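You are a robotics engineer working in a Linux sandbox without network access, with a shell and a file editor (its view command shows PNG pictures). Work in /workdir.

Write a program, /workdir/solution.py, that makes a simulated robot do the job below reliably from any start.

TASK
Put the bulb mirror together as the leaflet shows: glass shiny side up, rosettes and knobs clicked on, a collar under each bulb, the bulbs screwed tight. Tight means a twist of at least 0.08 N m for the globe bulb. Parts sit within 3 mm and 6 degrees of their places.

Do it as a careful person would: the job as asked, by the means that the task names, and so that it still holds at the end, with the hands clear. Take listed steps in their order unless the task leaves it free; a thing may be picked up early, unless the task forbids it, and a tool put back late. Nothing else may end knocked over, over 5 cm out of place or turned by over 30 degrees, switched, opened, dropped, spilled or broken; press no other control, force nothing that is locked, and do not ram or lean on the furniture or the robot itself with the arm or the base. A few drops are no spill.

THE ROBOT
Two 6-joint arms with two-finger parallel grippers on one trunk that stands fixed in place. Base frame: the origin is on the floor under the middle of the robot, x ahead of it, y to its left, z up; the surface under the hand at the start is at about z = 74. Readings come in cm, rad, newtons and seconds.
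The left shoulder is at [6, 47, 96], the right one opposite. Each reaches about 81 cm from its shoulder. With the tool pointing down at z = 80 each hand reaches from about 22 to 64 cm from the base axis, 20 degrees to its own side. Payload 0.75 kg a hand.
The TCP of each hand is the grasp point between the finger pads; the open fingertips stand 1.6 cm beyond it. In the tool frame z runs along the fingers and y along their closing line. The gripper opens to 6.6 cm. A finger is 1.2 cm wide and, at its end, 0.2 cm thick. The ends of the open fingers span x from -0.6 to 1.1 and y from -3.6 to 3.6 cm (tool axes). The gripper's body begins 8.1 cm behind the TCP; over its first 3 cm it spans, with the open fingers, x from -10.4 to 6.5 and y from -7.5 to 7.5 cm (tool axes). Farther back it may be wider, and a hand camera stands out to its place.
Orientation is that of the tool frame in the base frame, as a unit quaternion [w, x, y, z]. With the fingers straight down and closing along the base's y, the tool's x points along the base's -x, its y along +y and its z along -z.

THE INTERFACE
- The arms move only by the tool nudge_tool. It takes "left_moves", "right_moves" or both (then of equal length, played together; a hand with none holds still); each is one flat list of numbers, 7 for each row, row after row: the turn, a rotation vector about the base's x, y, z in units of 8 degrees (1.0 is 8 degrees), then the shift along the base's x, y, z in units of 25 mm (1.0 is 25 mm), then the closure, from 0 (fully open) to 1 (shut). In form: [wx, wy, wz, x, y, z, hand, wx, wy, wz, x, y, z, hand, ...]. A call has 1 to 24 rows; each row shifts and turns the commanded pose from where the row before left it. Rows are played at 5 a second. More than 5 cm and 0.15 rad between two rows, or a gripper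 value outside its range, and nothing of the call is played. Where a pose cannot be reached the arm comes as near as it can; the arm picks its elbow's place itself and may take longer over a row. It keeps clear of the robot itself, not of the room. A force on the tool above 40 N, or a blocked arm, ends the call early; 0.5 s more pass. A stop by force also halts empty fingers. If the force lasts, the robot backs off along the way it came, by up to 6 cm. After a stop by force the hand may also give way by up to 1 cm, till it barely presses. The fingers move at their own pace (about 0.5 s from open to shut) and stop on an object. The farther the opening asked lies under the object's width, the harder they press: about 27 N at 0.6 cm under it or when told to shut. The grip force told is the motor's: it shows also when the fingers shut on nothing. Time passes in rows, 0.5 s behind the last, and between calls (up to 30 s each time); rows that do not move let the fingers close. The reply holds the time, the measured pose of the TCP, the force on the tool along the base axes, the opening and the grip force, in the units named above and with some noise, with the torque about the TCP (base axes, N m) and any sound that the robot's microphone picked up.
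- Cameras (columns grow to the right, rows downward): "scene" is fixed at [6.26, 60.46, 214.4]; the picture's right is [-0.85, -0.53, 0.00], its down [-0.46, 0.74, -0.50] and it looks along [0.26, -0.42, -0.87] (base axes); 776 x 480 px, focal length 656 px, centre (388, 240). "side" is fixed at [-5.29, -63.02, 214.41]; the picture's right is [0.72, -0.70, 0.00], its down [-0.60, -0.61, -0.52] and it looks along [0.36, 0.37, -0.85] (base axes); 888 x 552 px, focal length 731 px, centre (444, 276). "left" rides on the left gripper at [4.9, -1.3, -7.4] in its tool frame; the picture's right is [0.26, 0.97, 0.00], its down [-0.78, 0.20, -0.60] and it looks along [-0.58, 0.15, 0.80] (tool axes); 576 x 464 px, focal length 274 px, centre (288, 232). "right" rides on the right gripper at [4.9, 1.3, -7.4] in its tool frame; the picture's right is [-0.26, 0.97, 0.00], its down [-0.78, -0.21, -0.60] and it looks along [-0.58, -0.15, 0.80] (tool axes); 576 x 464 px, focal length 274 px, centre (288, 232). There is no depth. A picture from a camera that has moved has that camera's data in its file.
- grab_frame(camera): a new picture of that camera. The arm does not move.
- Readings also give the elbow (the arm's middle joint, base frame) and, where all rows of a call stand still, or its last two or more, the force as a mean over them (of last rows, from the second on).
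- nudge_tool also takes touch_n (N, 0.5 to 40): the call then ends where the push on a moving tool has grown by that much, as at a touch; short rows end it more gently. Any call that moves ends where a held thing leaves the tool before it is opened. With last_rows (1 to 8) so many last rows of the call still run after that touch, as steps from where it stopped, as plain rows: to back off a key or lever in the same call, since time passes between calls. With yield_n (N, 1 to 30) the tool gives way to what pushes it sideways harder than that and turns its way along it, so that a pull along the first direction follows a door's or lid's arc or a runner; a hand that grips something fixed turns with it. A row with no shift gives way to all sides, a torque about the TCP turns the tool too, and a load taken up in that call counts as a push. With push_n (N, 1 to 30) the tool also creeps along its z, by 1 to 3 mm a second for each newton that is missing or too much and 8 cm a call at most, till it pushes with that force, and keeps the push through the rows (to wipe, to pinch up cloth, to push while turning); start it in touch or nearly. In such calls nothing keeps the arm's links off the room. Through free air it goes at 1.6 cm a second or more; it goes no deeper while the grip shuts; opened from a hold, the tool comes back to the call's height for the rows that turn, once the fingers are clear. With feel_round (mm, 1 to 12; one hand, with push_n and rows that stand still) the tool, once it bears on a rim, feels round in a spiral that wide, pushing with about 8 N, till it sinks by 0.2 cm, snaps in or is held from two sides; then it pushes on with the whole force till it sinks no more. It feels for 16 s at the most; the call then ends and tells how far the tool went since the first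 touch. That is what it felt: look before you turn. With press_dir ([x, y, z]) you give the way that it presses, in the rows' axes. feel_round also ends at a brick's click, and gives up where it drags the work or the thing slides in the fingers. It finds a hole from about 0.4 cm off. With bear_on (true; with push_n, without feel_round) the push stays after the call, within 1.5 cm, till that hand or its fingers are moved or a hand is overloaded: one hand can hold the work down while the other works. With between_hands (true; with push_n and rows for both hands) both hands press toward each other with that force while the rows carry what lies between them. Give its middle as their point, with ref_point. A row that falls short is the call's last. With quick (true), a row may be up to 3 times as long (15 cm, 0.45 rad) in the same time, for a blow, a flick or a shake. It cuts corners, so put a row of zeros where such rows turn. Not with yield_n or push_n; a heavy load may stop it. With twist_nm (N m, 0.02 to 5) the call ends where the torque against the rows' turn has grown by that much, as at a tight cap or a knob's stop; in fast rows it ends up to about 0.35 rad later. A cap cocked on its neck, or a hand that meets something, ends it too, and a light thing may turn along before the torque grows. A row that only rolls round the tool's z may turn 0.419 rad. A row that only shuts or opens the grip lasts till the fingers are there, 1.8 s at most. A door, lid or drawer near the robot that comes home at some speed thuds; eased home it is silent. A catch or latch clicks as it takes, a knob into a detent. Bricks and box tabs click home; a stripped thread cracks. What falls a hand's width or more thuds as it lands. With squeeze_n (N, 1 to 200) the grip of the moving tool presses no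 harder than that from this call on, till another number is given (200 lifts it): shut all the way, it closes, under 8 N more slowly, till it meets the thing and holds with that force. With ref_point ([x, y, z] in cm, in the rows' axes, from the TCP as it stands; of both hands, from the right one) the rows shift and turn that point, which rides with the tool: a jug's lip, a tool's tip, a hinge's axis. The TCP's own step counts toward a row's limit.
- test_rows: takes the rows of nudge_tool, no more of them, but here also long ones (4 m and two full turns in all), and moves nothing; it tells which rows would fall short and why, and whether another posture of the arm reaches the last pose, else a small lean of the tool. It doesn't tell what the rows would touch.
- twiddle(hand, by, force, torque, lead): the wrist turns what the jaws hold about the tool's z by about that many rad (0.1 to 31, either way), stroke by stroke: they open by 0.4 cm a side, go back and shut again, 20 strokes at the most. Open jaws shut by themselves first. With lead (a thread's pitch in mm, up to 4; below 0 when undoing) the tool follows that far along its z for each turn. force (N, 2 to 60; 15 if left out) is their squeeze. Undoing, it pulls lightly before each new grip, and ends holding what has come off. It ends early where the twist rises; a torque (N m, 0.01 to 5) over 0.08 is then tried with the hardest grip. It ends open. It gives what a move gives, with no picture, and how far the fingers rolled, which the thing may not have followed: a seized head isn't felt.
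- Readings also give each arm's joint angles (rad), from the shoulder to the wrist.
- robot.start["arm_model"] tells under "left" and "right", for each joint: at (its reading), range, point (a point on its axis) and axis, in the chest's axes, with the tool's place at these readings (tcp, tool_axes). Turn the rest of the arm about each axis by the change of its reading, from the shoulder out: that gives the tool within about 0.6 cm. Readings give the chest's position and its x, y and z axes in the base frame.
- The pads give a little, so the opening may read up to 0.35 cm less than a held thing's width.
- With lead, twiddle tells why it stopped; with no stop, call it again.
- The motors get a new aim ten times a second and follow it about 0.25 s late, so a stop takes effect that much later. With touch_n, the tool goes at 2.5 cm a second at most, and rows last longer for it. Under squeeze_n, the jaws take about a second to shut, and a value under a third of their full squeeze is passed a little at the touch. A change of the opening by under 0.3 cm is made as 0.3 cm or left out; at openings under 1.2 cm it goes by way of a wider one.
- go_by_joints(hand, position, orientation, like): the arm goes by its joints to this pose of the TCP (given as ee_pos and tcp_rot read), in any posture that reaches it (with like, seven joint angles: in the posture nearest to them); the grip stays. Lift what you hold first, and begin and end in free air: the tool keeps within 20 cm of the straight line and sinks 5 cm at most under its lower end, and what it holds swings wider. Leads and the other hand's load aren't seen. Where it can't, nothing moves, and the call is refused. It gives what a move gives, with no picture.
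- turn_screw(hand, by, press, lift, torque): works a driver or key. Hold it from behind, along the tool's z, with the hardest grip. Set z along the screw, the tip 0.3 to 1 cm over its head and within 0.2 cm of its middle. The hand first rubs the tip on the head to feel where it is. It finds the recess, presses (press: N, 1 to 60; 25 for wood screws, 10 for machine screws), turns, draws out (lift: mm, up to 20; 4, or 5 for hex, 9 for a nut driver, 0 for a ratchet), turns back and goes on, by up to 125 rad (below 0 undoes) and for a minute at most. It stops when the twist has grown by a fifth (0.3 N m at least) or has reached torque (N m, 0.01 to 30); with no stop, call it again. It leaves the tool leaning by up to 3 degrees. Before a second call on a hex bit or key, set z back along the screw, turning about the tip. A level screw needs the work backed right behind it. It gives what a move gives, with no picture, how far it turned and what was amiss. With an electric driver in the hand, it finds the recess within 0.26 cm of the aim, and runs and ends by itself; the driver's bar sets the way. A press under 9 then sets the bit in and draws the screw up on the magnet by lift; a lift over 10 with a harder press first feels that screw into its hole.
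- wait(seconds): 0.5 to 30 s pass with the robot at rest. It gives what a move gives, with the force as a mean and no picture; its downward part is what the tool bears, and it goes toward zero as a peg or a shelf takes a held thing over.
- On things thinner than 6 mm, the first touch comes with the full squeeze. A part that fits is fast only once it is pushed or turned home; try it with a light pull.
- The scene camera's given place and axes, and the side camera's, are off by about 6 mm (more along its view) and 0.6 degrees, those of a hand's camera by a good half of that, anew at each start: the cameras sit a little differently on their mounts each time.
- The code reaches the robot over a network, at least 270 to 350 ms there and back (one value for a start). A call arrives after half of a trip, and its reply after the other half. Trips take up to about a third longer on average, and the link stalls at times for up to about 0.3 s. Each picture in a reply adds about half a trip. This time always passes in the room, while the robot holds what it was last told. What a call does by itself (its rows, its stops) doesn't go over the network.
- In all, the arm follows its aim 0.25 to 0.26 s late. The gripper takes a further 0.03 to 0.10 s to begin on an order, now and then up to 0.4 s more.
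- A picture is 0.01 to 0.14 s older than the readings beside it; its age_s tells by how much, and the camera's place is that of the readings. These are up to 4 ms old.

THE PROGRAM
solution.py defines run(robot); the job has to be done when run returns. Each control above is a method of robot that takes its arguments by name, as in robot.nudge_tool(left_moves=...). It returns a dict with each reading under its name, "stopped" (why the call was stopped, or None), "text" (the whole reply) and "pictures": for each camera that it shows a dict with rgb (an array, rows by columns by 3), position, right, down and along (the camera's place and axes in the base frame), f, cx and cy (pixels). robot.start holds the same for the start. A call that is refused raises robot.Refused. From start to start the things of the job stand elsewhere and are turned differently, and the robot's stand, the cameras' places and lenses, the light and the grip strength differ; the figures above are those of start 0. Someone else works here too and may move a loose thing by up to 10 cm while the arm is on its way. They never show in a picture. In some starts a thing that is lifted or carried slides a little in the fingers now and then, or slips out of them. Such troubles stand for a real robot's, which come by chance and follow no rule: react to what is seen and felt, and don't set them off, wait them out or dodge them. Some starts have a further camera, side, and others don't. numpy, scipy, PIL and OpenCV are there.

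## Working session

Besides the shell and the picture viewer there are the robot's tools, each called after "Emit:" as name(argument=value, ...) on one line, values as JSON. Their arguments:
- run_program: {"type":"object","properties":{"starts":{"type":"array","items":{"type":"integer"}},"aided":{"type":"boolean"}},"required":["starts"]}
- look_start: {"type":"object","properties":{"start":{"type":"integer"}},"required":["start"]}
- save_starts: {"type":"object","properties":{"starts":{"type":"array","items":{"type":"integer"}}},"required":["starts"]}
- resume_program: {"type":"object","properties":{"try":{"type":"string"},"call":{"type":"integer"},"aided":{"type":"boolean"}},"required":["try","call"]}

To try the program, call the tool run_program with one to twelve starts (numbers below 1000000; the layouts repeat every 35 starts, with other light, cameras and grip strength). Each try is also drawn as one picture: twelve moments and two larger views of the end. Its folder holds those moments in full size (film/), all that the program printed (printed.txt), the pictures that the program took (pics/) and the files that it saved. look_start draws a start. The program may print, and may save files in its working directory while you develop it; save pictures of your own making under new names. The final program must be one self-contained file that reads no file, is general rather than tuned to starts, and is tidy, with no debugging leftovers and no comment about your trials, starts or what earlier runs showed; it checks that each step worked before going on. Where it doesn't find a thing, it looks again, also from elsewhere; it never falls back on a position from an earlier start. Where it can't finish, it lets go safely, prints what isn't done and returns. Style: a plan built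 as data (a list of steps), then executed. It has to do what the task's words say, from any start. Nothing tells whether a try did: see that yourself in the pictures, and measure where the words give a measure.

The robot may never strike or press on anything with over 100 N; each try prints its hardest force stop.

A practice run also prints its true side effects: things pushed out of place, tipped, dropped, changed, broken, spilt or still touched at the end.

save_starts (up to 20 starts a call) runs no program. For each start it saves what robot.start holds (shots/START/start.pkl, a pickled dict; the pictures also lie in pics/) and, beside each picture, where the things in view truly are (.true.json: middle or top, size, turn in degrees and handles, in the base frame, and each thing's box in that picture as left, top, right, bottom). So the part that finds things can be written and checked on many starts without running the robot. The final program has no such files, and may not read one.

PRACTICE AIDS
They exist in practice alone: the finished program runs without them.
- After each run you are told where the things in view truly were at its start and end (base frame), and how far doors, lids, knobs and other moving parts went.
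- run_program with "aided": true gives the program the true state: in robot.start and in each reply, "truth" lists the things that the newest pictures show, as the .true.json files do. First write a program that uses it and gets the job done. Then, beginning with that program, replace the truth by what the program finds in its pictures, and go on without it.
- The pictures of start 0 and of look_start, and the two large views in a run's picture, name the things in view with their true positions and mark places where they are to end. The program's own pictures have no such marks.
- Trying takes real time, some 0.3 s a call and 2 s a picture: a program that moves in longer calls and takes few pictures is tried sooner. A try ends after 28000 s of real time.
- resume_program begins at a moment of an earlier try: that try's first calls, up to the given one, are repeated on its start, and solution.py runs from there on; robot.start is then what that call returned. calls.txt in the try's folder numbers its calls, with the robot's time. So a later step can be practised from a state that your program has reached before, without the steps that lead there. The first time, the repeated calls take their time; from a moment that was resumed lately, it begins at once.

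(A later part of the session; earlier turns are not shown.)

```bash
cd /workdir/dev; cat src/a_base.py src/b_arm.py
```

```text
"""Assembles the bulb mirror: glass, rosettes, collars, bulbs and knobs, in the leaflet's order.

Lengths are in cm and angles in rad unless a name says otherwise. Both arms and all cameras are
calibrated against the mirror's frame, whose shape is known, and every later picture of the frame
refines that calibration.
"""
import copy
import itertools
from collections import Counter
from contextlib import suppress
from dataclasses import dataclass
from functools import cache, partial

import cv2
import numpy as np
from scipy.spatial.transform import Rotation

cv2.setNumThreads(1)
DEG = np.pi / 180
UP = np.array([0.0, 0.0, 1.0])


class Trouble(Exception):
    """A step did not work out; the message says how."""


# ---------------------------------------------------------------- geometry

def norm(v):
    return float(np.linalg.norm(v))


def unit(v):
    return np.asarray(v, float) / max(norm(v), 1e-9)


def rot(vector):
    return cv2.Rodrigues(np.asarray(vector, float))[0]


def rot_about(i, j, angles):
    """Rotations that turn axis i toward axis j, for one angle or an array of them."""
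    R = np.zeros(np.shape(angles) + (3, 3))
    R[..., i, i] = R[..., j, j] = np.cos(angles)
    R[..., j, i] = np.sin(angles)
    R[..., i, j], R[..., 3 - i - j, 3 - i - j] = -R[..., j, i], 1
    return R


rot_x, rot_y, rot_z = partial(rot_about, 1, 2), partial(rot_about, 2, 0), partial(rot_about, 0, 1)


def turn_of(matrix):
    return Rotation.from_matrix(matrix).as_rotvec()


def angle_between(a, b):
    return float(np.arccos(np.clip(unit(a) @ unit(b), -1, 1)))


def wrap(a):
    return (a + np.pi) % (2 * np.pi) - np.pi


def ramp(values, nought, one):
    return np.clip((values - nought) / (one - nought), 0, 1)


def heading(v):
    return float(np.arctan2(v[1], v[0]))


def level(azimuth):
    return np.array([np.cos(azimuth), np.sin(azimuth), 0.0])


def swing(start, end):
    """The smallest rotation that takes one direction to another."""
    cross = np.cross(start, end)
    return rot((unit(cross) if norm(cross) > 1e-9 else np.array([1.0, 0, 0])) * angle_between(start, end))


def tool_axes(azimuth, lean=0.0, roll=0.0):
    """Fingers pointing down, their tips swung out by lean toward azimuth, then rolled."""
    return rot_z(azimuth) @ rot_y(np.pi - lean) @ rot_z(roll)


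class Pose:
    """A place p and a rotation R, or arrays of them."""

    def __init__(self, p=(0, 0, 0), R=np.eye(3)):
        self.p, self.R = np.array(p, float), np.array(R, float)

    def __matmul__(self, other):
        return Pose(self.p + (self.R @ other.p[..., None])[..., 0], self.R @ other.R)

    def __call__(self, points):
        return np.asarray(points) @ self.R.swapaxes(-1, -2) + (self.p[..., None, :] if self.p.ndim > 1 else self.p)

    def __getitem__(self, index):
        return Pose(self.p[index], self.R[index])

    def inverse(self):
        return Pose(-self.R.T @ self.p, self.R.T)

    def shifted(self, shift):
        return Pose(self.p + shift, self.R)

    def moved(self, step):
        return Pose(self.p + step[:3], rot(step[3:]) @ self.R)

    def step_to(self, other):
        return np.concatenate([other.p - self.p, turn_of(other.R @ self.R.T)])


def pose_with(point, place, R):
    """The pose with this rotation that puts one of its own points at a place."""
    return Pose(place - R @ point, R)


def stacked(poses):
    return Pose([pose.p for pose in poses], [pose.R for pose in poses])


def ring(radius, z, centre=(0, 0), count=32):
    a = np.linspace(0, 2 * np.pi, count, endpoint=False)
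    return np.column_stack([centre[0] + radius * np.cos(a), centre[1] + radius * np.sin(a), np.full(count, z)])


def lathe(profile, centre=(0, 0), count=32):
    return np.vstack([ring(radius, z, centre, count) for radius, z in profile])


def box(xs, ys, zs):
    return np.array(list(itertools.product(xs, ys, zs)), float)


# ---------------------------------------------------------------- the kit's measures

TABLE_Z = 74.0
MAT_Z, MAT_HALF = 74.8, (15.4, 10.35)
PLATE_Z = 77.22
PLATE_HALF = (14.5, 18.0)
SOCKET_Z, SOCKET_R = 79.4, 1.22
SOCKETS = [(u, v) for u in (11.0, 2.5, -6.0) for v in (14.8, -14.8)]
SEAT_Z, WALL_Z = 78.4, 78.8
GLASS_U, GLASS_HALF, GLASS_THICK, GLASS_RACK_Z = 2.5, 9.5, 0.4, 76.6
CORNERS = [(1, 1), (1, -1), (-1, 1), (-1, -1)]
PIN_OFFSET = 10.1
PINS = [(GLASS_U + a * PIN_OFFSET, b * PIN_OFFSET) for a, b in CORNERS]
SHAFTS = [(-12.0, 4.5), (-12.0, -4.5)]

RACK_RAILS = [box((-7.6, 7.6), (y - 1, y + 1), (MAT_Z, GLASS_RACK_Z)) for y in (-4.75, 4.75)]
GLOBE_Z, GLOBE_R, THREAD_PITCH = 5.45, 2.25, .3
LYING_TILT = 71 * DEG
GLOBE_PROFILE = [(GLOBE_R * np.cos(a), GLOBE_Z + GLOBE_R * np.sin(a)) for a in np.linspace(-90, 90, 17) * DEG]
ROSETTE_PROFILE = [(1.5, 0), (1.5, .9), (1.4, 1.09), (1.15, 1.25), (.7, 1.38), (.1, 1.44)]
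KNOB_PROFILE = [(1.4, 0), (1.4, 1.76), (1.26, 1.9)]


class Kind:
    """A turned part: convex pieces given as (radius, height) profiles, and the shade in which it stands out.

    Its rim is an edge that shows inside its outline. The pads take it at grip_z over its base,
    with the fingertips no lower than tip_z.
    """

    def __init__(self, name, shade, pieces, middle, rim=None, grip_z=0.0, tip_z=0.0):
        self.name, self.shade, self.grip_z, self.tip_z = name, shade, grip_z, tip_z
        self.solids = [lathe(piece) for piece in pieces]
        self.radius, self.height = np.vstack(pieces).max(0)
        self.rim = ring(*rim, count=48) if rim else np.zeros((0, 3))
        self.middle = np.array([0, 0, middle])
        self.ball = self.radius if pieces[0] is GLOBE_PROFILE else (self.radius + np.hypot(self.radius, middle)) / 2


BULB = Kind("bulb", "white", [GLOBE_PROFILE, [(.69, 2.15), (1.69, 4.1)], [(.25, 0), (.68, .58), (.68, 2.15)]], GLOBE_Z)
GLOBE = Kind("globe", "white", [GLOBE_PROFILE], GLOBE_Z)
COLLAR = Kind("collar", "gold", [[(2.1, 0), (2.1, 2.2)]], 1.1, (2.1, 2.2), 1.35, .4)
ROSETTE = Kind("rosette", "gold", [ROSETTE_PROFILE], .65, (1.5, .9), .55, .15)
WHITE_KNOB = Kind("white knob", "white", [KNOB_PROFILE], .95, KNOB_PROFILE[-1], 1.1, .45)
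ORANGE_KNOB = Kind("orange knob", "orange", [KNOB_PROFILE], .95, KNOB_PROFILE[-1], 1.1, .45)
SOCKET = Kind("socket", "white", [[(SOCKET_R, 0), (SOCKET_R, SOCKET_Z - PLATE_Z)]], 1.1, None, 1.3, .6)
STAND = Kind("stand", "brown", [[(1.38, 0), (1.38, 1.8)]], .9, (1.38, 1.8))


@dataclass(frozen=True)
class Slot:
    """A place on the frame for a part, whose base first touches there at the height top and is home at home.

    The part may be let go as far as slack over its home; one that clicks has to be pushed there.
    """
    kind: Kind
    at: tuple
    top: float
    home: float
    slack: float = .2
    clicks: bool = True

    def pose(self, frame):
        return Pose(frame((*self.at, self.home)))


ROSETTE_SLOTS = [Slot(ROSETTE, at, 79.6, WALL_Z) for at in PINS]
COLLAR_SLOTS = [Slot(COLLAR, at, SOCKET_Z, PLATE_Z, .8, False) for at in SOCKETS]
BULB_SLOTS = [Slot(BULB, at, SOCKET_Z, 78.35, .4, False) for at in SOCKETS]
KNOB_SLOTS = [Slot(WHITE_KNOB, SHAFTS[0], 78.3, PLATE_Z), Slot(ORANGE_KNOB, SHAFTS[1], 78.3, PLATE_Z)]
ALL_SLOTS = ROSETTE_SLOTS + COLLAR_SLOTS + BULB_SLOTS + KNOB_SLOTS
TIGHT_Z = 77.45


@dataclass(eq=False)
class Part:
    """A part at a pose; match tells how well the pictures bear that out."""
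    kind: Kind
    pose: Pose
    match: float = 1.0

    @property
    def centre(self):
        return self.pose(self.kind.middle)

    @property
    def axis(self):
        return self.pose.R[:, 2]

    @property
    def solids(self):
        return [self.pose(solid) for solid in self.kind.solids]

    def seen_from(self, pose):
        """The same part in the frame in which its own frame has this pose."""
        return Part(self.kind, pose @ self.pose, self.match)


def part_at(kind, centre, axis=UP):
    return Part(kind, Pose(centre - unit(axis) * kind.middle[2], swing(UP, axis)))

# ---------------------------------------------------------------- the arms

JOINTS = [0, 1, 3, 4, 5, 6]
ELBOW_CRANK = 0.1974
STRETCHED = np.array([0, 1.15, .6, 0, .5, 0])
OPENING = 6.6
SLACK = np.array([4.6, 3.0, 5.5, 2.5, 2.5, 4.0]) / 1000
SLACK_PER_NM = np.array([0.0, 1.3, 0.0, 0.0, 0.0, 0.0]) / 1000
STICKING = np.array([2.5, 4.0, 6.0, 5.0, 6.0, 5.0]) / 1000
GIVE_PER_NM = np.array([12.0, 4.0, 5.0, 12.0, 6.0, 20.0]) / 1000
SAG_PER_NM = np.array([0.0, 2.6, 2.7, 0.0, 4.0, 0.0]) / 1000


class Arm:
    """Kinematics and motion of one arm. Joint angles are those of a right arm; a left one is mirrored."""

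    def __init__(self, robot, name):
        self.robot, self.name = robot, name
        model = robot.start["arm_model"][name]
        points = np.array(model["point"])
        self.side = 1 if name == "left" else -1
        self.mirror = np.array([-self.side, 1, 1, -self.side, 1, -self.side])
        self.shoulder = points[1] + robot.start["chest position"]
        self.upper, self.fore = norm(points[3] - points[1]), norm(points[5] - points[3])
        self.hand = norm(np.array(model["tcp"]) - points[5])
        self.limits = np.array(model["range"])[JOINTS]
        self.errors = np.zeros(21)
        self.closure = 0.0
        self.astray = False
        self.heard = ""
        self.load = None
        self.read(robot.start)
        self.command = self.joints.copy()
        self.bias = -self.sag(self.joints)

    def read(self, reply):
        quaternion = np.roll(reply[self.name + "_tcp_rot"], -1)
        self.reading = Pose(reply[self.name + "_ee_pos"], Rotation.from_quat(quaternion).as_matrix())
        self.joints = np.array(reply[self.name + "_joint angles"])[JOINTS] * self.mirror
        for _ in range(2):
            miss = self.forward(self.joints).step_to(self.reading) / [.02, .02, .02, .001, .001, .001]
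            rate = self.jacobian(self.joints) / np.array([.02, .02, .02, .001, .001, .001])[:, None]
            self.joints = self.joints + np.linalg.solve(rate.T @ rate + np.eye(6) / .003 ** 2, rate.T @ miss)
        self.width = reply[self.name + "_width"]
        self.twist = reply[self.name + "_moment"][2]

    def links(self, q):
        """Elbow, wrist, the forearm's axes and the tool's axes at these joint angles."""
        waist = rot_z(q[0])
        elbow = self.shoulder + waist @ rot_y(q[1] + ELBOW_CRANK)[:, 2] * self.upper
        forearm = waist @ rot_y(q[1] + q[2]) @ rot_z(q[3])
        return elbow, elbow + forearm[:, 2] * self.fore, forearm, forearm @ rot_y(q[4]) @ rot_z(q[5])

    def forward(self, q):
        _, wrist, _, R = self.links(q)
        return Pose(wrist + R[:, 2] * self.hand, R)

    def jacobian(self, q):
        elbow, wrist, forearm, R = self.links(q)
        across = rot_z(q[0])[:, 1]
        axes = np.array([UP, across, across, forearm[:, 2], forearm[:, 1], R[:, 2]])
        levers = wrist + R[:, 2] * self.hand - np.array([self.shoulder, self.shoulder, elbow, wrist, wrist, wrist])
        return np.vstack([np.cross(axes, levers).T, axes.T])

    def inverse(self, pose):
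        """Joint angles for a pose or an array of poses, with the wrist bent forward; nan where out of reach."""
        x, y, z = np.moveaxis(pose.p - pose.R[..., 2] * self.hand - self.shoulder, -1, 0)
        cosine = (x * x + y * y + z * z - self.upper ** 2 - self.fore ** 2) / (2 * self.upper * self.fore)
        bend, waist = np.arccos(np.where(abs(cosine) < 1, cosine, np.nan)), np.arctan2(y, x)
        pitch = np.arctan2(np.hypot(x, y), z) - np.arctan2(self.fore * np.sin(bend), self.upper + self.fore * cosine)
        M = (rot_z(waist) @ rot_y(pitch + bend)).swapaxes(-1, -2) @ pose.R
        return np.stack([waist, pitch - ELBOW_CRANK, bend + ELBOW_CRANK, np.arctan2(M[..., 1, 2], M[..., 0, 2]),
                         np.arccos(np.clip(M[..., 2, 2], -1, 1)), np.arctan2(M[..., 2, 1], -M[..., 2, 0])], -1)

    def strain(self, poses):
        """How awkward each of these poses is for the arm; infinite where it is out of the question."""
        q = self.inverse(self.base_error(self.errors).inverse() @ poses)
        readings = q - self.joint_errors(STRETCHED, self.errors)
        rooms = np.minimum(readings - self.limits[:, 0], self.limits[:, 1] - readings)
        shares = np.array([ramp(q[..., 2] - ELBOW_CRANK, .75, .25), ramp(q[..., 4], .6, .12),
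                           ramp(rooms[..., 1], .15, .02), ramp(rooms[..., 2:].min(-1), .5, .13)])
        cost = np.tensordot([4, 6, 3, 3], shares ** 2, 1) + .2 * q[..., 3] ** 2 + .08 * q[..., 5] ** 2
        return np.where(np.all(shares < 1, axis=0), cost, np.inf)

    def weight_torques(self, q):
        """What the arm's own weight puts on its joints, in N m."""
        elbow, wrist, forearm, R = self.links(q)
        out = level(q[0])
        masses = np.array([(self.shoulder + elbow) / 2, (elbow + wrist) / 2, wrist + R[:, 2] * 7])
        hand_arm = np.cross(masses[2] - wrist, -UP)
        return 0.088 * np.array([0, (masses - self.shoulder).sum(0) @ out, (masses[1:] - elbow).sum(0) @ out,
                                 hand_arm @ forearm[:, 2], hand_arm @ forearm[:, 1], 0])

    def sag(self, q):
        return -SAG_PER_NM * self.weight_torques(q)

    def slack(self, q):
        """How far each joint trails its command for its friction."""
        return SLACK + SLACK_PER_NM * abs(self.weight_torques(q))

    @property
    def tension(self):
        return self.command - self.joints - self.sag(self.joints) - self.bias

    def joint_errors(self, q, errors):
        return errors[:6] + np.array([0, errors[6], errors[7], errors[8], errors[8], 0]) * self.weight_torques(q)

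    def base_error(self, errors):
        R = rot(errors[12:15])
        return Pose(self.shoulder + errors[9:12] - R @ self.shoulder, R)

    def true_pose(self, q, errors=None):
        """Where the tool really is when the motors read q."""
        errors = self.errors if errors is None else errors
        return self.base_error(errors) @ self.forward(q + self.joint_errors(q, errors))

    @property
    def pose(self):
        return self.true_pose(self.joints)

    def postures(self, pose):
        """All motor readings at which the tool really has this pose."""
        q = self.inverse(self.base_error(self.errors).inverse() @ pose)
        flipped = np.array([*q[:3], wrap(q[3] + np.pi), -q[4], wrap(q[5] + np.pi)])
        found = [q - self.joint_errors(q, self.errors) for q in (q, flipped) if q[2] > ELBOW_CRANK + .12]
        return [q for q in found if np.all(q > self.limits[:, 0]) and np.all(q < self.limits[:, 1])]

    def solve(self, pose, near=None):
        """The posture nearest to the given one, or else the one with the wrist bent forward; None if there is none."""
        return min(self.postures(pose), default=None,
                   key=lambda q: -q[4] if near is None else abs(q - near)[3:] @ (2, 1, .5))

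    def rows(self, commands):
        """The rows that take the commanded pose through these joint commands."""
        poses = [self.forward(q) for q in (self.command, *commands)]
        steps = [a.step_to(b) for a, b in zip(poses, poses[1:])]
        return np.array([[*(step[3:] / (8 * DEG)), *(step[:3] / 2.5), self.closure] for step in steps])

    def resync(self):
        """After the robot has moved the commanded pose by itself, takes it to be where the arm rests."""
        self.command = self.joints + self.sag(self.joints)
        self.bias, self.astray = np.zeros(6), True

    def commands_for(self, path):
        """Joint commands for a dense list of joint angles, allowing for sag and friction, and the slack they end with."""
        commands, anchor, slack = [self.command], self.joints, np.zeros(6)
        for q in path:
            moving = abs(q - anchor) > .0004
            slack = np.where(moving, np.sign(q - anchor) * self.slack(q), slack)
            anchor = np.where(moving, q, anchor)
            command = q + self.sag(q) + self.bias + slack
            command[2] = max(command[2], ELBOW_CRANK + .08)
            commands.append(np.clip(command, self.limits[:, 0] + .005, self.limits[:, 1] - .005))
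        return np.array(commands), slack

    def clock(self, commands, speed):
        """How many rows have passed at each of these commands."""
        poses = [self.forward(c) for c in commands]
        steps = np.array([a.step_to(b) for a, b in zip(poses, poses[1:])])
        cost = np.max([np.linalg.norm(steps[:, :3], axis=1) / min(4.5, speed / 5),
                       np.linalg.norm(steps[:, 3:], axis=1) / min(.125, speed / 60),
                       abs(np.diff(commands, axis=0)).max(1) / .25], axis=0)
        return np.concatenate([[0], np.cumsum(cost + 1e-6)])

    def learn_bias(self, slack):
        """Puts down to the model what a joint's tension differs from its slack, or exceeds what it can stick at."""
        tension, most = self.tension, self.slack(self.joints) + STICKING
        self.bias = self.bias + np.where(slack, .6 * (tension - slack), tension - np.clip(tension, -most, most))

    def follow(self, path, speed=20.0, **options):
        return follow({self: path}, speed, **options)

    def line(self, start, end, near):
        """Joint angles along the straight way between two poses, or None if the arm cannot keep to it."""
        step = start.step_to(end)
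        count = int(max(norm(step[:3]) / 1.5, norm(step[3:]) / .08)) + 1
        path = []
        for share in np.arange(1, count + 1) / count:
            q = self.solve(start.moved(step * share), near)
            if q is None or abs(q - near).max() > .7:
                return None
            path.append(q)
            near = q
        return path

    def chain(self, poses, q):
        """Joint angles from q along straight ways through these poses, or None."""
        path = [q]
        for start, end in zip(poses, poses[1:]):
            piece = self.line(start, end, path[-1])
            if piece is None:
                return None
            path += piece
        return path

    def move(self, *poses, speed=20.0, **options):
        path = self.chain([self.pose, *poses], self.joints)
        if path is None:
            raise Trouble(f"the {self.name} arm cannot reach {np.round(poses[-1].p)}")
        return self.follow(path[1:], speed, **options)

    def sweep(self, q, speed=20.0, **options):
        return self.follow(blend(self.joints, q), speed, **options)

    def point_rates(self, point, q):
        """How a point of the tool's frame moves with each joint."""
        rates = self.jacobian(q)
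        return rates[:3] + np.cross(rates[3:].T, self.true_pose(q).R @ point).T

    def creeping(self, point, target):
        """Joint angles that take a point of the tool's frame to a target nearby, by the three joints that do it most finely."""
        q, path, start = self.joints.copy(), [], self.pose(point)
        for goal in np.linspace(start, target, int(norm(target - start) / .2) + 3)[1:]:
            q[:3] += np.linalg.solve(self.point_rates(point, q)[:, :3], goal - self.true_pose(q)(point))
            path.append(q.copy())

    def creep(self, point, target, speed=4.0, **options):
        return self.follow(self.creeping(point, target), speed, **options)

    def hover(self, point, place, gap):
        """Brings a point of the tool's frame about a gap over a place to which a dip will take it."""
        for _ in range(7):
            rates = self.point_rates(point, self.joints)[:, :3]
            turns = np.linalg.solve(rates, place + rates[:, 1] * gap / rates[2, 1] - self.pose(point))
            miss, sinking = rates[:, ::2] @ turns[::2], rates[2, 1] * turns[1]
            turns[1] *= not -.5 < sinking < .25
            if not turns[1] and norm((miss - rates[:, 1] * miss[2] / rates[2, 1])) < .11:
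                break
            self.follow(blend(self.joints, self.joints + np.pad(turns, (0, 3))), 5)

    def dip(self, point, z):
        """Lowers or lifts a point of the tool's frame with the shoulder alone, so that it does not slide where it is stopped."""
        turn = (z - self.pose(point)[2]) / self.point_rates(point, self.joints)[2, 1]
        return self.follow(blend(self.joints, self.joints + np.eye(6)[1] * turn), 4, loaded=True)

    def lean_on(self, point, force):
        """Adds this much force (N) at a point of the tool's frame to what the tool presses with."""
        change = GIVE_PER_NM * (self.point_rates(point, self.joints).T @ force) / 100
        rows = self.rows([self.command + change * share for share in (.5, 1)])
        self.command = self.command + change
        return play({self: rows})

    def relax(self):
        """Stops pressing, without moving."""
        command = self.joints + self.sag(self.joints) + self.bias
        rows = self.rows([(self.command + command) / 2, command])
        self.command = command
        return play({self: rows})

    def aim(self, point, target, within=.15, tries=2):
        """Creeps until a point of the tool's frame is at a target, more closely across than up and down."""
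        for _ in range(tries):
            if norm((self.pose(point) - target) * (1, 1, .4)) < within:
                break
            self.creep(point, target)

    def jump(self, q):
        """Goes to these joint angles by the robot's own way through free air, if it finds one."""
        command = q + self.sag(q)
        pose, like = self.forward(command), np.zeros(7)
        like[JOINTS] = command * self.mirror
        turn = np.roll(Rotation.from_matrix(pose.R).as_quat(), 1)
        with suppress(self.robot.Refused):
            self.read(self.robot.go_by_joints(hand=self.name, position=pose.p.tolist(), orientation=turn.tolist(),
                                              like=like.tolist()))
            self.command, self.bias, self.astray = command, np.zeros(6), False

    def grip(self, width, squeeze=None):
        self.closure = float(np.clip(1 - width / OPENING, 0, 1))
        options = {} if squeeze is None else {"squeeze_n": squeeze}
        return play({self: self.rows([self.command] * (1 if squeeze is None else 3))}, **options)


def blend(start, end):
    """Joint angles in even steps between two postures."""
    return list(np.linspace(start, end, int(abs(end - start).max() / .05) + 2)[1:])


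def play(rows, **options):
    """Plays rows on one arm or on both together and returns the last reply; a stop is a Trouble."""
    arms = list(rows)
    for first in range(0, len(rows[arms[0]]), 24):
        moves = {arm.name + "_moves": rows[arm][first:first + 24].ravel().tolist() for arm in arms}
        reply = arms[0].robot.nudge_tool(**moves, **options)
        for arm in arms:
            arm.read(reply)
            arm.heard += reply.get("heard", "")
            if reply["stopped"] or "out of reach" in reply["text"]:
                arm.resync()
        if reply["stopped"]:
            raise Trouble(reply["stopped"])
    return reply


def follow(paths, speed, loaded=False, **options):
    """Takes one arm, or both in step, along dense lists of joint angles."""
    plans = {arm: arm.commands_for(path) for arm, path in paths.items()}
    clocks = {arm: arm.clock(plan[0], speed) for arm, plan in plans.items()}
    needed = max(clock[-1] for clock in clocks.values())
    shares = np.ones(int(np.ceil(needed)) + (2 if needed > 2.5 else 0))
    if len(shares) > 3:
        shares[[0, -2, -1]] = .55, .7, .3
    shares = np.cumsum(shares) / shares.sum()
    rows = {arm: arm.rows(np.column_stack([np.interp(shares * clock[-1], clock, joint) for joint in plans[arm][0].T]))
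            for arm, clock in clocks.items()}
    for arm, plan in plans.items():
        arm.command = plan[0][-1]
    reply = play(rows, **options)
    for arm, (_, slack) in plans.items():
        if not loaded:
            arm.learn_bias(slack)
    return reply
```

```bash
cd /workdir/dev; cat src/e_table.py src/f_routes.py
```

```text
# ---------------------------------------------------------------- the table and what is on it

CELL = .25
XS, YS = np.arange(10, 100, CELL), np.arange(-85, 85, CELL)
GRID = np.stack([*np.meshgrid(XS, YS, indexing="ij"), np.zeros((len(XS), len(YS)))], -1)
GAPS = np.array([0, .25, .5, .75, 1.0, 1.5, 2.25], np.float32)
TRUNK_X, BIN_Z, LEAFLET_Z = 13.5, 83.0, 103.0
GLASS_BOX = box(*[(-GLASS_HALF, GLASS_HALF)] * 2, (-GLASS_THICK / 2, GLASS_THICK / 2))
GLASS_HOME = Pose((GLASS_U, 0, SEAT_Z + GLASS_THICK / 2))
FRAME_SOLIDS = [box(*[(-half, half) for half in PLATE_HALF], (TABLE_Z, PLATE_Z)), *SOCKET_SOLIDS, *sum(SEAT_SOLIDS, []),
                *(ring(.35, 79.6, at) for at in PINS), *(ring(.35, 78.3, at) for at in SHAFTS)]


def cells(points):
    return (points[..., :2] - (XS[0], YS[0])) / CELL


def stamp(heights, solid):
    """Raises a map of heights to the top of a convex solid."""
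    at = cells(solid)[:, ::-1]
    low, high = np.maximum(np.floor(at.min(0)), 0).astype(int), np.maximum(at.max(0) + 2, 0).astype(int)
    patch = heights[low[1]:high[1], low[0]:high[0]]
    if patch.size:
        canvas, levels = np.zeros(patch.shape, np.float32), np.round(solid[:, 2] / .2)
        for layer in np.unique(levels):
            hull = cv2.convexHull((at[levels >= layer] - low).astype(np.float32))
            cv2.fillConvexPoly(canvas, (hull * 8).round().astype(np.int32), float(solid[levels == layer, 2].max()), shift=3)
        np.maximum(patch, canvas, out=patch)


class Ground:
    """A map of heights that tells how much room there is round points."""

    def __init__(self, floor, solids):
        self.heights = floor.copy()
        for solid in solids:
            stamp(self.heights, solid)
        self.layers = np.stack([cv2.dilate(self.heights, disc(gap / CELL)) for gap in GAPS], -1)

    def around(self, points):
        """The greatest height within each of the gaps of these points."""
        at = np.clip(cells(points).round().astype(int), 0, np.array(self.heights.shape) - 1)
        return self.layers[at[..., 0], at[..., 1]]

    def room(self, points, weight=1.0):
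        """The gap to the nearest thing, with gaps below the points multiplied by weight."""
        return np.minimum(GAPS, (points[..., 2:] - self.around(points)) * weight).max(-1)


def votes(views, shade, limit, z, blur):
    """For each cell, the share of the pictures in which it has a shade, and the number that show it."""
    total, weight = np.zeros((2, len(XS), len(YS)), np.float32)
    for view in views:
        top, seen = view.from_above(view.shades[shade], z, XS, YS)
        total, weight = total + (top > limit) * seen, weight + seen
    total, weight = (cv2.GaussianBlur(image, (0, 0), blur / CELL) for image in (total, weight))
    return total / (weight + .02), weight


def find_mat(grey):
    """The corners of a mat, from a map that is 1 where the table is covered and -1 where it is bare."""
    reach, best = np.arange(-20, 20.1, CELL), (-np.inf, None)
    grid = np.stack(np.meshgrid(reach, reach, indexing="ij"), -1)
    for turn in np.arange(-20, 20.5) * DEG:
        pattern = ramp((abs(grid @ rot_z(turn)[:2, :2]) - MAT_HALF).max(-1), CELL / 2, -CELL / 2)
        scores = cv2.matchTemplate(grey.astype(np.float32), pattern.astype(np.float32), cv2.TM_CCORR)
        i, j = np.unravel_index(scores.argmax(), scores.shape)
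        best = max(best, (scores[i, j], Pose((XS[i] - reach[0], YS[j] - reach[0], 0), rot_z(turn))), key=lambda entry: entry[0])
    return best[1](box(*[(-half, half) for half in MAT_HALF], (MAT_Z,)))


def map_floor(views, frame, covers):
    """The heights of what stays put: the table, the mats, the bins, the leaflet and the robot's trunk."""
    views = [view.without(covers) for view in views]
    floor = np.full(GRID.shape[:2], TABLE_Z, np.float32)
    u, v = np.moveaxis(frame.inverse()(GRID)[..., :2], -1, 0)
    share, count = votes(views, "wood", 80, MAT_Z, .2)
    grey = (1 - 2 * share) * np.minimum(count, 1) * (abs(u) < 22)
    for side in (1, -1):
        stamp(floor, find_mat(np.where((side * v > PLATE_HALF[1]) & (side * v < 50), grey, -.2)))
    share, count = votes(views, "wood", 80, TABLE_Z + 1, .2)
    taken = (share < .25) & (count > 1.5) & (floor < MAT_Z - .1) & (u < 34) & (abs(v) < 64) \
        & ((u > 17.5) | (abs(v) > 45) & (u > -6))
    count, labels = cv2.connectedComponents(cv2.morphologyEx(taken.astype(np.uint8), cv2.MORPH_OPEN, disc(3)))
    for patch in (labels == label for label in range(1, count)):
        inside = cv2.dilate(patch.astype(np.uint8), disc(2))
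        if patch.sum() * CELL ** 2 < 40:
            continue
        if abs(v[patch]).min() < 10:
            behind = u - np.polyval(np.polyfit(*front_edge(u[patch], v[patch]), 1), v)
            top = np.maximum.accumulate(inside, 0) * np.clip(TABLE_Z + 4 * (behind + 1), TABLE_Z, LEAFLET_Z)
        else:
            outward = slice(None, None, 1 if v[patch].mean() > 0 else -1)
            top = np.maximum.accumulate(inside[:, outward], 1)[:, outward] * BIN_Z
        floor = np.maximum(floor, top).astype(np.float32)
    floor[XS < TRUNK_X] = 110
    return floor


def front_edge(u, v):
    """Places across a patch, and where it begins at each."""
    strips = np.linspace(-11, 11, 9)
    return strips, [u[abs(v - strip) < 2].min(initial=40) for strip in strips]


class Table:
    """What is known of the things: those lying about in the base frame, those on the mirror by their slots.

    placed gives the height of the part in each slot; fast holds the slots whose parts have clicked or are tight;
    strokes lists for each bulb's slot how far it was turned and with what twist.
    """

    def __init__(self, eyes):
        self.eyes = eyes
        self.floor = np.full(GRID.shape[:2], BIN_Z, np.float32)
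        self.loose = []
        self.placed = {}
        self.fast = set()
        self.strokes = {slot: [] for slot in BULB_SLOTS}
        self.loose_glass = self.rack = None
        self.glass_seated = False

    @property
    def glass(self):
        return self.eyes.frame @ GLASS_HOME if self.glass_seated else self.loose_glass

    def glass_solids(self):
        return [] if self.glass is None else [self.glass(GLASS_BOX)]

    def has_glass_on_frame(self):
        return self.glass is not None and norm(self.glass.p - self.eyes.frame(GLASS_HOME.p)) < 6

    def missing(self, kind):
        return [slot for slot in ALL_SLOTS if slot.kind is kind and slot not in self.placed]

    def vacate(self, slot):
        del self.placed[slot]
        self.strokes[slot] = []

    def make_fast(self, slot):
        self.placed[slot] = TIGHT_Z if slot.kind is BULB else slot.home
        self.fast.add(slot)

    def mounted(self):
        """The parts on the mirror."""
        return [Part(slot.kind, Pose(self.eyes.frame((*slot.at, z)))) for slot, z in self.placed.items()]

    def solids(self, without=None):
        """Everything but the frame itself, less a part and whatever is at its place."""
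        parts = [part for part in self.loose + self.mounted()
                 if without is None or part.kind is not without.kind or norm(part.centre - without.centre) > 1.5]
        return [solid for part in parts for solid in part.solids] + self.glass_solids()

    def at_rest(self, part):
        """A part that is seen nearly upright, set square onto what it stands on."""
        if angle_between(part.axis, UP) > 7 * DEG:
            return part
        heights = self.floor.copy()
        for solid in [self.eyes.frame(FRAME_SOLIDS[0])] + self.glass_solids():
            stamp(heights, solid)
        at = np.clip(cells(part.pose(ring(.3, 0, count=8))).round().astype(int), 0, np.array(heights.shape) - 1)
        floor = heights[at[:, 0], at[:, 1]].max()
        z = floor if abs(floor - part.pose.p[2]) < .7 else part.pose.p[2]
        return Part(part.kind, Pose((*part.centre[:2], z)), part.match)

    def assume_floor(self):
        """Until the table has been mapped, takes everything on it to be as high as it could be."""
        u, v = np.moveaxis(self.eyes.frame.inverse()(GRID)[..., :2], -1, 0)
        tall = (GRID[..., 0] < TRUNK_X) | (u > 19) & (abs(v) < 24)
        self.floor = np.where(tall, LEAFLET_Z, BIN_Z).astype(np.float32)

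    def landmarks(self, view, held):
        """The frame's white and golden marks, each with the picture less what covers them."""
        frame, mounted = self.eyes.frame, dict(zip(self.placed, self.mounted()))
        white, holes, tops = sum(SEAT_SOLIDS, []), [], []
        for socket, hole, collar, bulb in zip(SOCKET_SOLIDS, SOCKET_HOLES, COLLAR_SLOTS, BULB_SLOTS):
            if bulb in self.fast:
                white = white + Part(BULB, Pose((*bulb.at, TIGHT_Z))).solids[:2]
            elif bulb not in self.placed:
                white = white + [ring(SOCKET_R, SOCKET_Z, bulb.at) if collar in self.placed else socket]
                holes.append(hole)
                tops.append(frame(ring(SOCKET_R, SOCKET_Z, bulb.at)))

        def solids_in(slots):
            return [solid for slot in slots if slot in mounted for solid in mounted[slot].solids]

        unsure = solids_in(slot for slot in mounted if slot.kind is not COLLAR and slot not in self.fast)
        view = view.without([solid for part in self.loose + held for solid in part.solids] + self.glass_solids() + unsure, 4)
        whites = view.without(solids_in(ROSETTE_SLOTS + KNOB_SLOTS), 4)
        whites.hidden |= view.mask(solids_in(COLLAR_SLOTS), 3) & ~view.mask(tops, 2)
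        faces = [lathe(ROSETTE_PROFILE[1:]) + (*slot.at, slot.home) for slot in ROSETTE_SLOTS if slot in self.fast] \
            + [COLLAR.rim + (*slot.at, slot.home) for slot in COLLAR_SLOTS if slot in self.placed]
        return [Marks(whites, "white", white, holes), Marks(view.without(solids_in(BULB_SLOTS), 4), "brass", faces, play=.07)]

    def ground(self, without=None):
        rails = [] if self.rack is None else [self.rack(rail) for rail in RACK_RAILS]
        return Ground(self.floor, [self.eyes.frame(solid) for solid in FRAME_SOLIDS] + rails + self.solids(without))


# ---------------------------------------------------------------- grips and routes

SPINS = np.arange(-180, 180, 10) * DEG
DOWNWARD = tool_axes(*np.meshgrid(SPINS, np.arange(0, 41, 5) * DEG)).reshape(-1, 3, 3)
TIP = np.array([.35, 0, 1.6])
GLOBE_PAD = np.array([.22, 0, .15])
FINGER_SECTIONS = np.array([(1.6, -.14, .83, .2), (-2.5, -1.6, 1.7, 2.0), (-4, -2.2, 3.0, 3.0), (-7.3, -2.6, 3.2, 3.3)])[::-1]
HAND_BODY = np.vstack([box((-2.2, 2.2), np.linspace(-7.5, 7.5, 9), (-7.3, -10)),
                       box((4.3, 6.6), (-2.4, 0, 2.4), (-6.6, -8.7, -11)),
                       box(np.linspace(-11.5, -3, 5), (-2.3, 2.3), (-9.5, -14)),
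                       box((-3.2, 3.2), (-3.2, 3.2), (-12, -15, -18, -21, -24))])
HOP_COST, HARD_ROUTE = 3.0, 9.5


def finger_points(width):
    """Points over both fingers in the tool's frame."""
    points = []
    for z in (1.6, .8, 0, -1.2, -2.5, -4, -5.6, -7.3):
        back, front, thick = (np.interp(z, FINGER_SECTIONS[:, 0], column) for column in FINGER_SECTIONS.T[1:])
        points.append(box((back, (back + front) / 2, front), width / 2 + np.array([0, thick]), (z,)))
    points = np.vstack(points)
    return np.vstack([points, points * (1, -1, 1)])


def crowding(poses, ground, width):
    """How near the hand comes to things at each of these poses; infinite where it would press on them."""
    fingers = finger_points(width)
    gaps = ground.room(poses(fingers), np.where(fingers[:, 2:] > .5, 4, 1.5)).min(-1) / .75
    body = ground.room(poses(HAND_BODY)).min(-1) / 2
    return np.where((body > .3) & (gaps > -1.2), 6 * ramp(gaps, 1, -1.2) ** 2 * 2.2 ** 2 + 5 * ramp(body, 1, .3) ** 2, np.inf)


def efforts(arm, poses, ground, width):
    """What it costs an arm to work at each of these poses, coming from above."""
    costs = np.full(poses.p.shape[:-1], np.inf)
    possible = (poses.R[..., 2, 2] < .15) & (np.linalg.norm(poses.p - arm.shoulder, axis=-1) < arm.upper + arm.fore + arm.hand)
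    costs[possible] = np.maximum(arm.strain(poses[possible]), arm.strain(poses[possible].shifted(UP * 4.5)))
    possible = np.isfinite(costs)
    costs[possible] += crowding(poses[possible], ground, width)
    return costs


def spun(grips):
    """Each pose of the tool in a part's frame, at all spins about the part's axis."""
    return Pose(np.zeros((len(SPINS), 3)), rot_z(SPINS)) @ Pose(grips.p[..., None, :], grips.R[..., None, :, :])


@dataclass(eq=False)
class Grip:
    """The tool's pose in a part's frame, the width that it holds, the opening that it comes with,
    and what it costs for merely moving the part and for setting it into its slot."""
    pose: Pose
    width: float
    opening: float
    moving: float
    setting: float


def side_grip(kind, lean, spare):
    """A grip on a part's upright side, leaning about the closing line."""
    tip = kind.tip_z + .5 * abs(np.sin(lean))
    depth = max(0, kind.grip_z - tip) / np.cos(lean)
    pose = pose_with(TIP - (0, 0, depth), UP * max(tip, kind.grip_z), tool_axes(0, lean))
    cost = (lean / (45 * DEG)) ** 2
    return Grip(pose, 2 * kind.radius, 2 * kind.radius + spare, cost + 2.4 - 2 * spare, 2 * cost + 2.4 - 2 * spare)


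def globe_grip(lean, twist=0.0, tight=False):
    """A grip on a bulb's globe; twist tips the closing line. A tight one needs less room and less reach."""
    pose = pose_with(GLOBE_PAD + (.08, 0, .6) if tight else GLOBE_PAD, BULB.middle, rot_x(twist) @ tool_axes(0, lean))
    cost = (twist / (20 * DEG)) ** 2 + (lean / (120 * DEG)) ** 2 + 1.5 * tight
    unseen, flat = ramp(lean, 32 * DEG, 8 * DEG), ramp(abs(lean), 52 * DEG, 76 * DEG)
    return Grip(pose, 2 * GLOBE_R, 2 * GLOBE_R + (.7 if tight else 1.2), cost, 2 * cost + 5 * unseen + 5 * flat)


def thread_grip(lean):
    """A grip on the thread of a lying bulb, good only for moving it."""
    return Grip(pose_with(TIP - (0, 0, .3), UP * 1.45, tool_axes(0, lean)), 1.24, 2.6, 3.5, np.inf)


@cache
def skew_grips():
    """Fingertip grips on the globe of a lying bulb whose neck is in the way, good only for moving it."""
    return [Grip(pose_with((.35, -.5 * np.sin(twist), 1.05), BULB.middle, rot_x(twist) @ tool_axes(0, lean * DEG)),
                 2 * GLOBE_R, OPENING, 2.5 + (twist / (40 * DEG)) ** 2, np.inf)
            for twist in np.arange(-75, 76, 10) * DEG for lean in range(-120, 121, 8)]


@cache
def grips_of(kind):
    if kind is not BULB:
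        return [side_grip(kind, lean * DEG, spare) for spare in (1.2, .7) for lean in range(-35, 51, 5)]
    return [globe_grip(lean * DEG, twist * DEG, tight) for tight in (False, True)
            for lean in range(-120, 121, 8) for twist in (0, 10, -10, 20, -20)] \
        + [thread_grip(side * lean * DEG) for side in (1, -1) for lean in range(72, 125, 6)]


@dataclass(eq=False)
class Site:
    """Where a part lies or may be put, and the slot, if it is one."""
    pose: Pose
    slot: Slot = None


@dataclass
class Hop:
    arm: Arm
    part: Part
    grip: Grip
    spin: float
    site: Site
    goal: Slot
    cost: float


def stopovers(table, ground, kind):
    """Free places where a part can be left for the other hand, or for another grip."""
    frame = table.eyes.frame
    if kind is not BULB:
        spots = frame([(-11.8, v, PLATE_Z) for v in np.arange(-15, 15.1, 2.5)])
        rims = ground.around(spots[:, None] + np.vstack([ring(r, 0) for r in (0, 1, kind.radius)]))[..., 3]
        return [Site(Pose(spot)) for spot, rim in zip(spots, rims) if rim.max() < PLATE_Z + .1]
    sites = [Site(slot.pose(frame), slot) for slot in BULB_SLOTS if slot not in table.placed]
    uneven = (abs(ground.heights - MAT_Z) > .1) | (abs(frame.inverse()(GRID)[..., 1] + 31) > 12)
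    room = cv2.distanceTransform((~uneven).astype(np.uint8), cv2.DIST_L2, 5) * CELL
    middle = GRID[np.unravel_index(room.argmax(), room.shape)]
    for azimuth in np.arange(0, 360, 30) * DEG:
        axis = level(azimuth) * np.sin(LYING_TILT) + UP * np.cos(LYING_TILT)
        sites.append(Site(part_at(BULB, middle + level(azimuth) * 1.2 + UP * (MAT_Z + GLOBE_R), axis).pose))
    return sites


def plan_hop(table, arms, parts, slot, grips):
    """The first hop of the easiest route that brings one of these parts to a slot, or None if there is no route."""
    kind, ground = slot.kind, table.ground()
    moving, setting = [grip.moving for grip in grips], [grip.setting for grip in grips]
    groups = [(opening, spun(stacked([grip.pose for grip in group])))
              for opening, group in itertools.groupby(grips, key=lambda grip: grip.opening)]

    def costs_at(site, ground):
        return [np.vstack([efforts(arm, site.pose @ poses, ground, opening) for opening, poses in groups]) for arm in arms]

    goal = Site(slot.pose(table.eyes.frame), slot)
    sites = [goal] + [site for site in stopovers(table, ground, kind) if site.slot is not slot]
    taking = np.array([costs_at(site, ground) for site in sites]).min(-1)
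    leaving = taking + np.array([moving if site.slot is None else setting for site in sites])[:, None]
    between = (taking[:, None] + leaving[None]).min((2, 3)) + HOP_COST
    to_go = np.where(np.arange(len(sites)) == 0, 0, np.inf)
    for _ in range(2):
        to_go = np.minimum(to_go, (between + to_go).min(1))
    hops = []
    for part in parts:
        picking = np.array(costs_at(Site(part.pose), table.ground(without=part)))
        totals = picking.min(-1) + leaving + to_go[:, None, None]
        totals[[site is not goal and norm(site.pose.p - part.pose.p) < 1 and site.pose.R[:, 2] @ part.axis > .92
                for site in sites]] = np.inf
        site, arm, grip = np.unravel_index(totals.argmin(), totals.shape)
        hops.append(Hop(arms[arm], part, grips[grip], SPINS[picking[arm, grip].argmin()], sites[site], slot, totals.min()))
    return min((hop for hop in hops if np.isfinite(hop.cost)), key=lambda hop: hop.cost, default=None)


def plan_strokes(table, arms, slot):
    """The arm, the grip and the range of spins with which a bulb is best screwed in."""
    bulb = Part(BULB, slot.pose(table.eyes.frame))
    ground, best = table.ground(without=bulb), (np.inf, None)
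    grips = [globe_grip(lean * DEG) for lean in range(15, 71, 5)]
    poses = spun(stacked([grip.pose for grip in grips]))
    for arm in arms:
        costs = np.maximum(*(efforts(arm, bulb.pose.shifted(UP * down) @ poses, ground, grips[0].opening)
                             for down in (0, TIGHT_Z - slot.home)))
        for steps in range(3, 11):
            worst = np.max([np.roll(costs, -k, 1) for k in range(steps + 1)], axis=0) + 30 / steps
            grip, first = np.unravel_index(worst.argmin(), worst.shape)
            if worst.min() < best[0]:
                best = (worst.min(), (arm, grips[grip], SPINS[first] + np.arange(steps + 1) * (SPINS[1] - SPINS[0])))
    return best[1]


def plan_way(arm, goal, ground, load=()):
    """Joint angles along the lowest way to a posture that keeps the hand, and points that it carries, clear."""
    points = np.vstack([finger_points(arm.width), HAND_BODY, *load])

    def rising(q, height):
        pose = arm.true_pose(q)
        ends = [pose.shifted(UP * min(height, 3)), pose.shifted(UP * height - pose.R[:, 2] * max(height - 3, 0) / 2)]
        first = arm.line(pose, ends[0], q)
        second = first and arm.line(*ends, first[-1])
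        return second and [q] + first + second

    heights = (0, 3, 6, 9, 13, 18)
    rises = [{height: rising(q, height) for height in heights} for q in (arm.joints, goal)]
    best = (-np.inf, None)
    for up, down in sorted(itertools.product(heights, heights), key=lambda pair: sum(pair) + max(pair) / 4):
        if rises[0][up] and rises[1][down]:
            path = rises[0][up][:-1] + blend(rises[0][up][-1], rises[1][down][-1]) + rises[1][down][-2::-1]
            poses = stacked([arm.true_pose(q) for q in path])
            room = ground.room(poses(points)).min(1)
            wanted = np.min([room[end] + .35 * np.linalg.norm(poses.p - poses.p[end], axis=1) - .55 for end in (0, -1)], axis=0)
            spare = (room - np.minimum(wanted, 2.2)).min()
            if spare >= 0:
                return path
            best = max(best, (spare, path), key=lambda entry: entry[0])
    if best[0] < -1.2:
        raise Trouble(f"the {arm.name} arm finds no clear way")
    return best[1]


def plan_look(arm, ground, target, distance, azimuth, lean=0.0, roll=0.0):
    """A posture from which the hand's camera sees a point, turned about as asked."""
    azimuths, leans = np.meshgrid(azimuth + np.arange(-40, 41, 10) * DEG, lean + np.arange(-20, 51, 5) * DEG)
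    R = tool_axes(azimuths, leans, roll)
    sight = np.array([4.9, -1.3 * arm.side, -7.4]) + distance * unit((-.42, .13 * arm.side, .9))
    poses = Pose(target - R @ sight, R)
    costs = efforts(arm, poses, ground, OPENING) + ((azimuths - azimuth) / .4) ** 2 + ((leans - lean) / .3) ** 2
    costs[ground.room(poses(finger_points(OPENING))).min(-1) < 2] = np.inf
    return arm.solve(poses[np.unravel_index(costs.argmin(), costs.shape)]) if np.isfinite(costs.min()) else None
```

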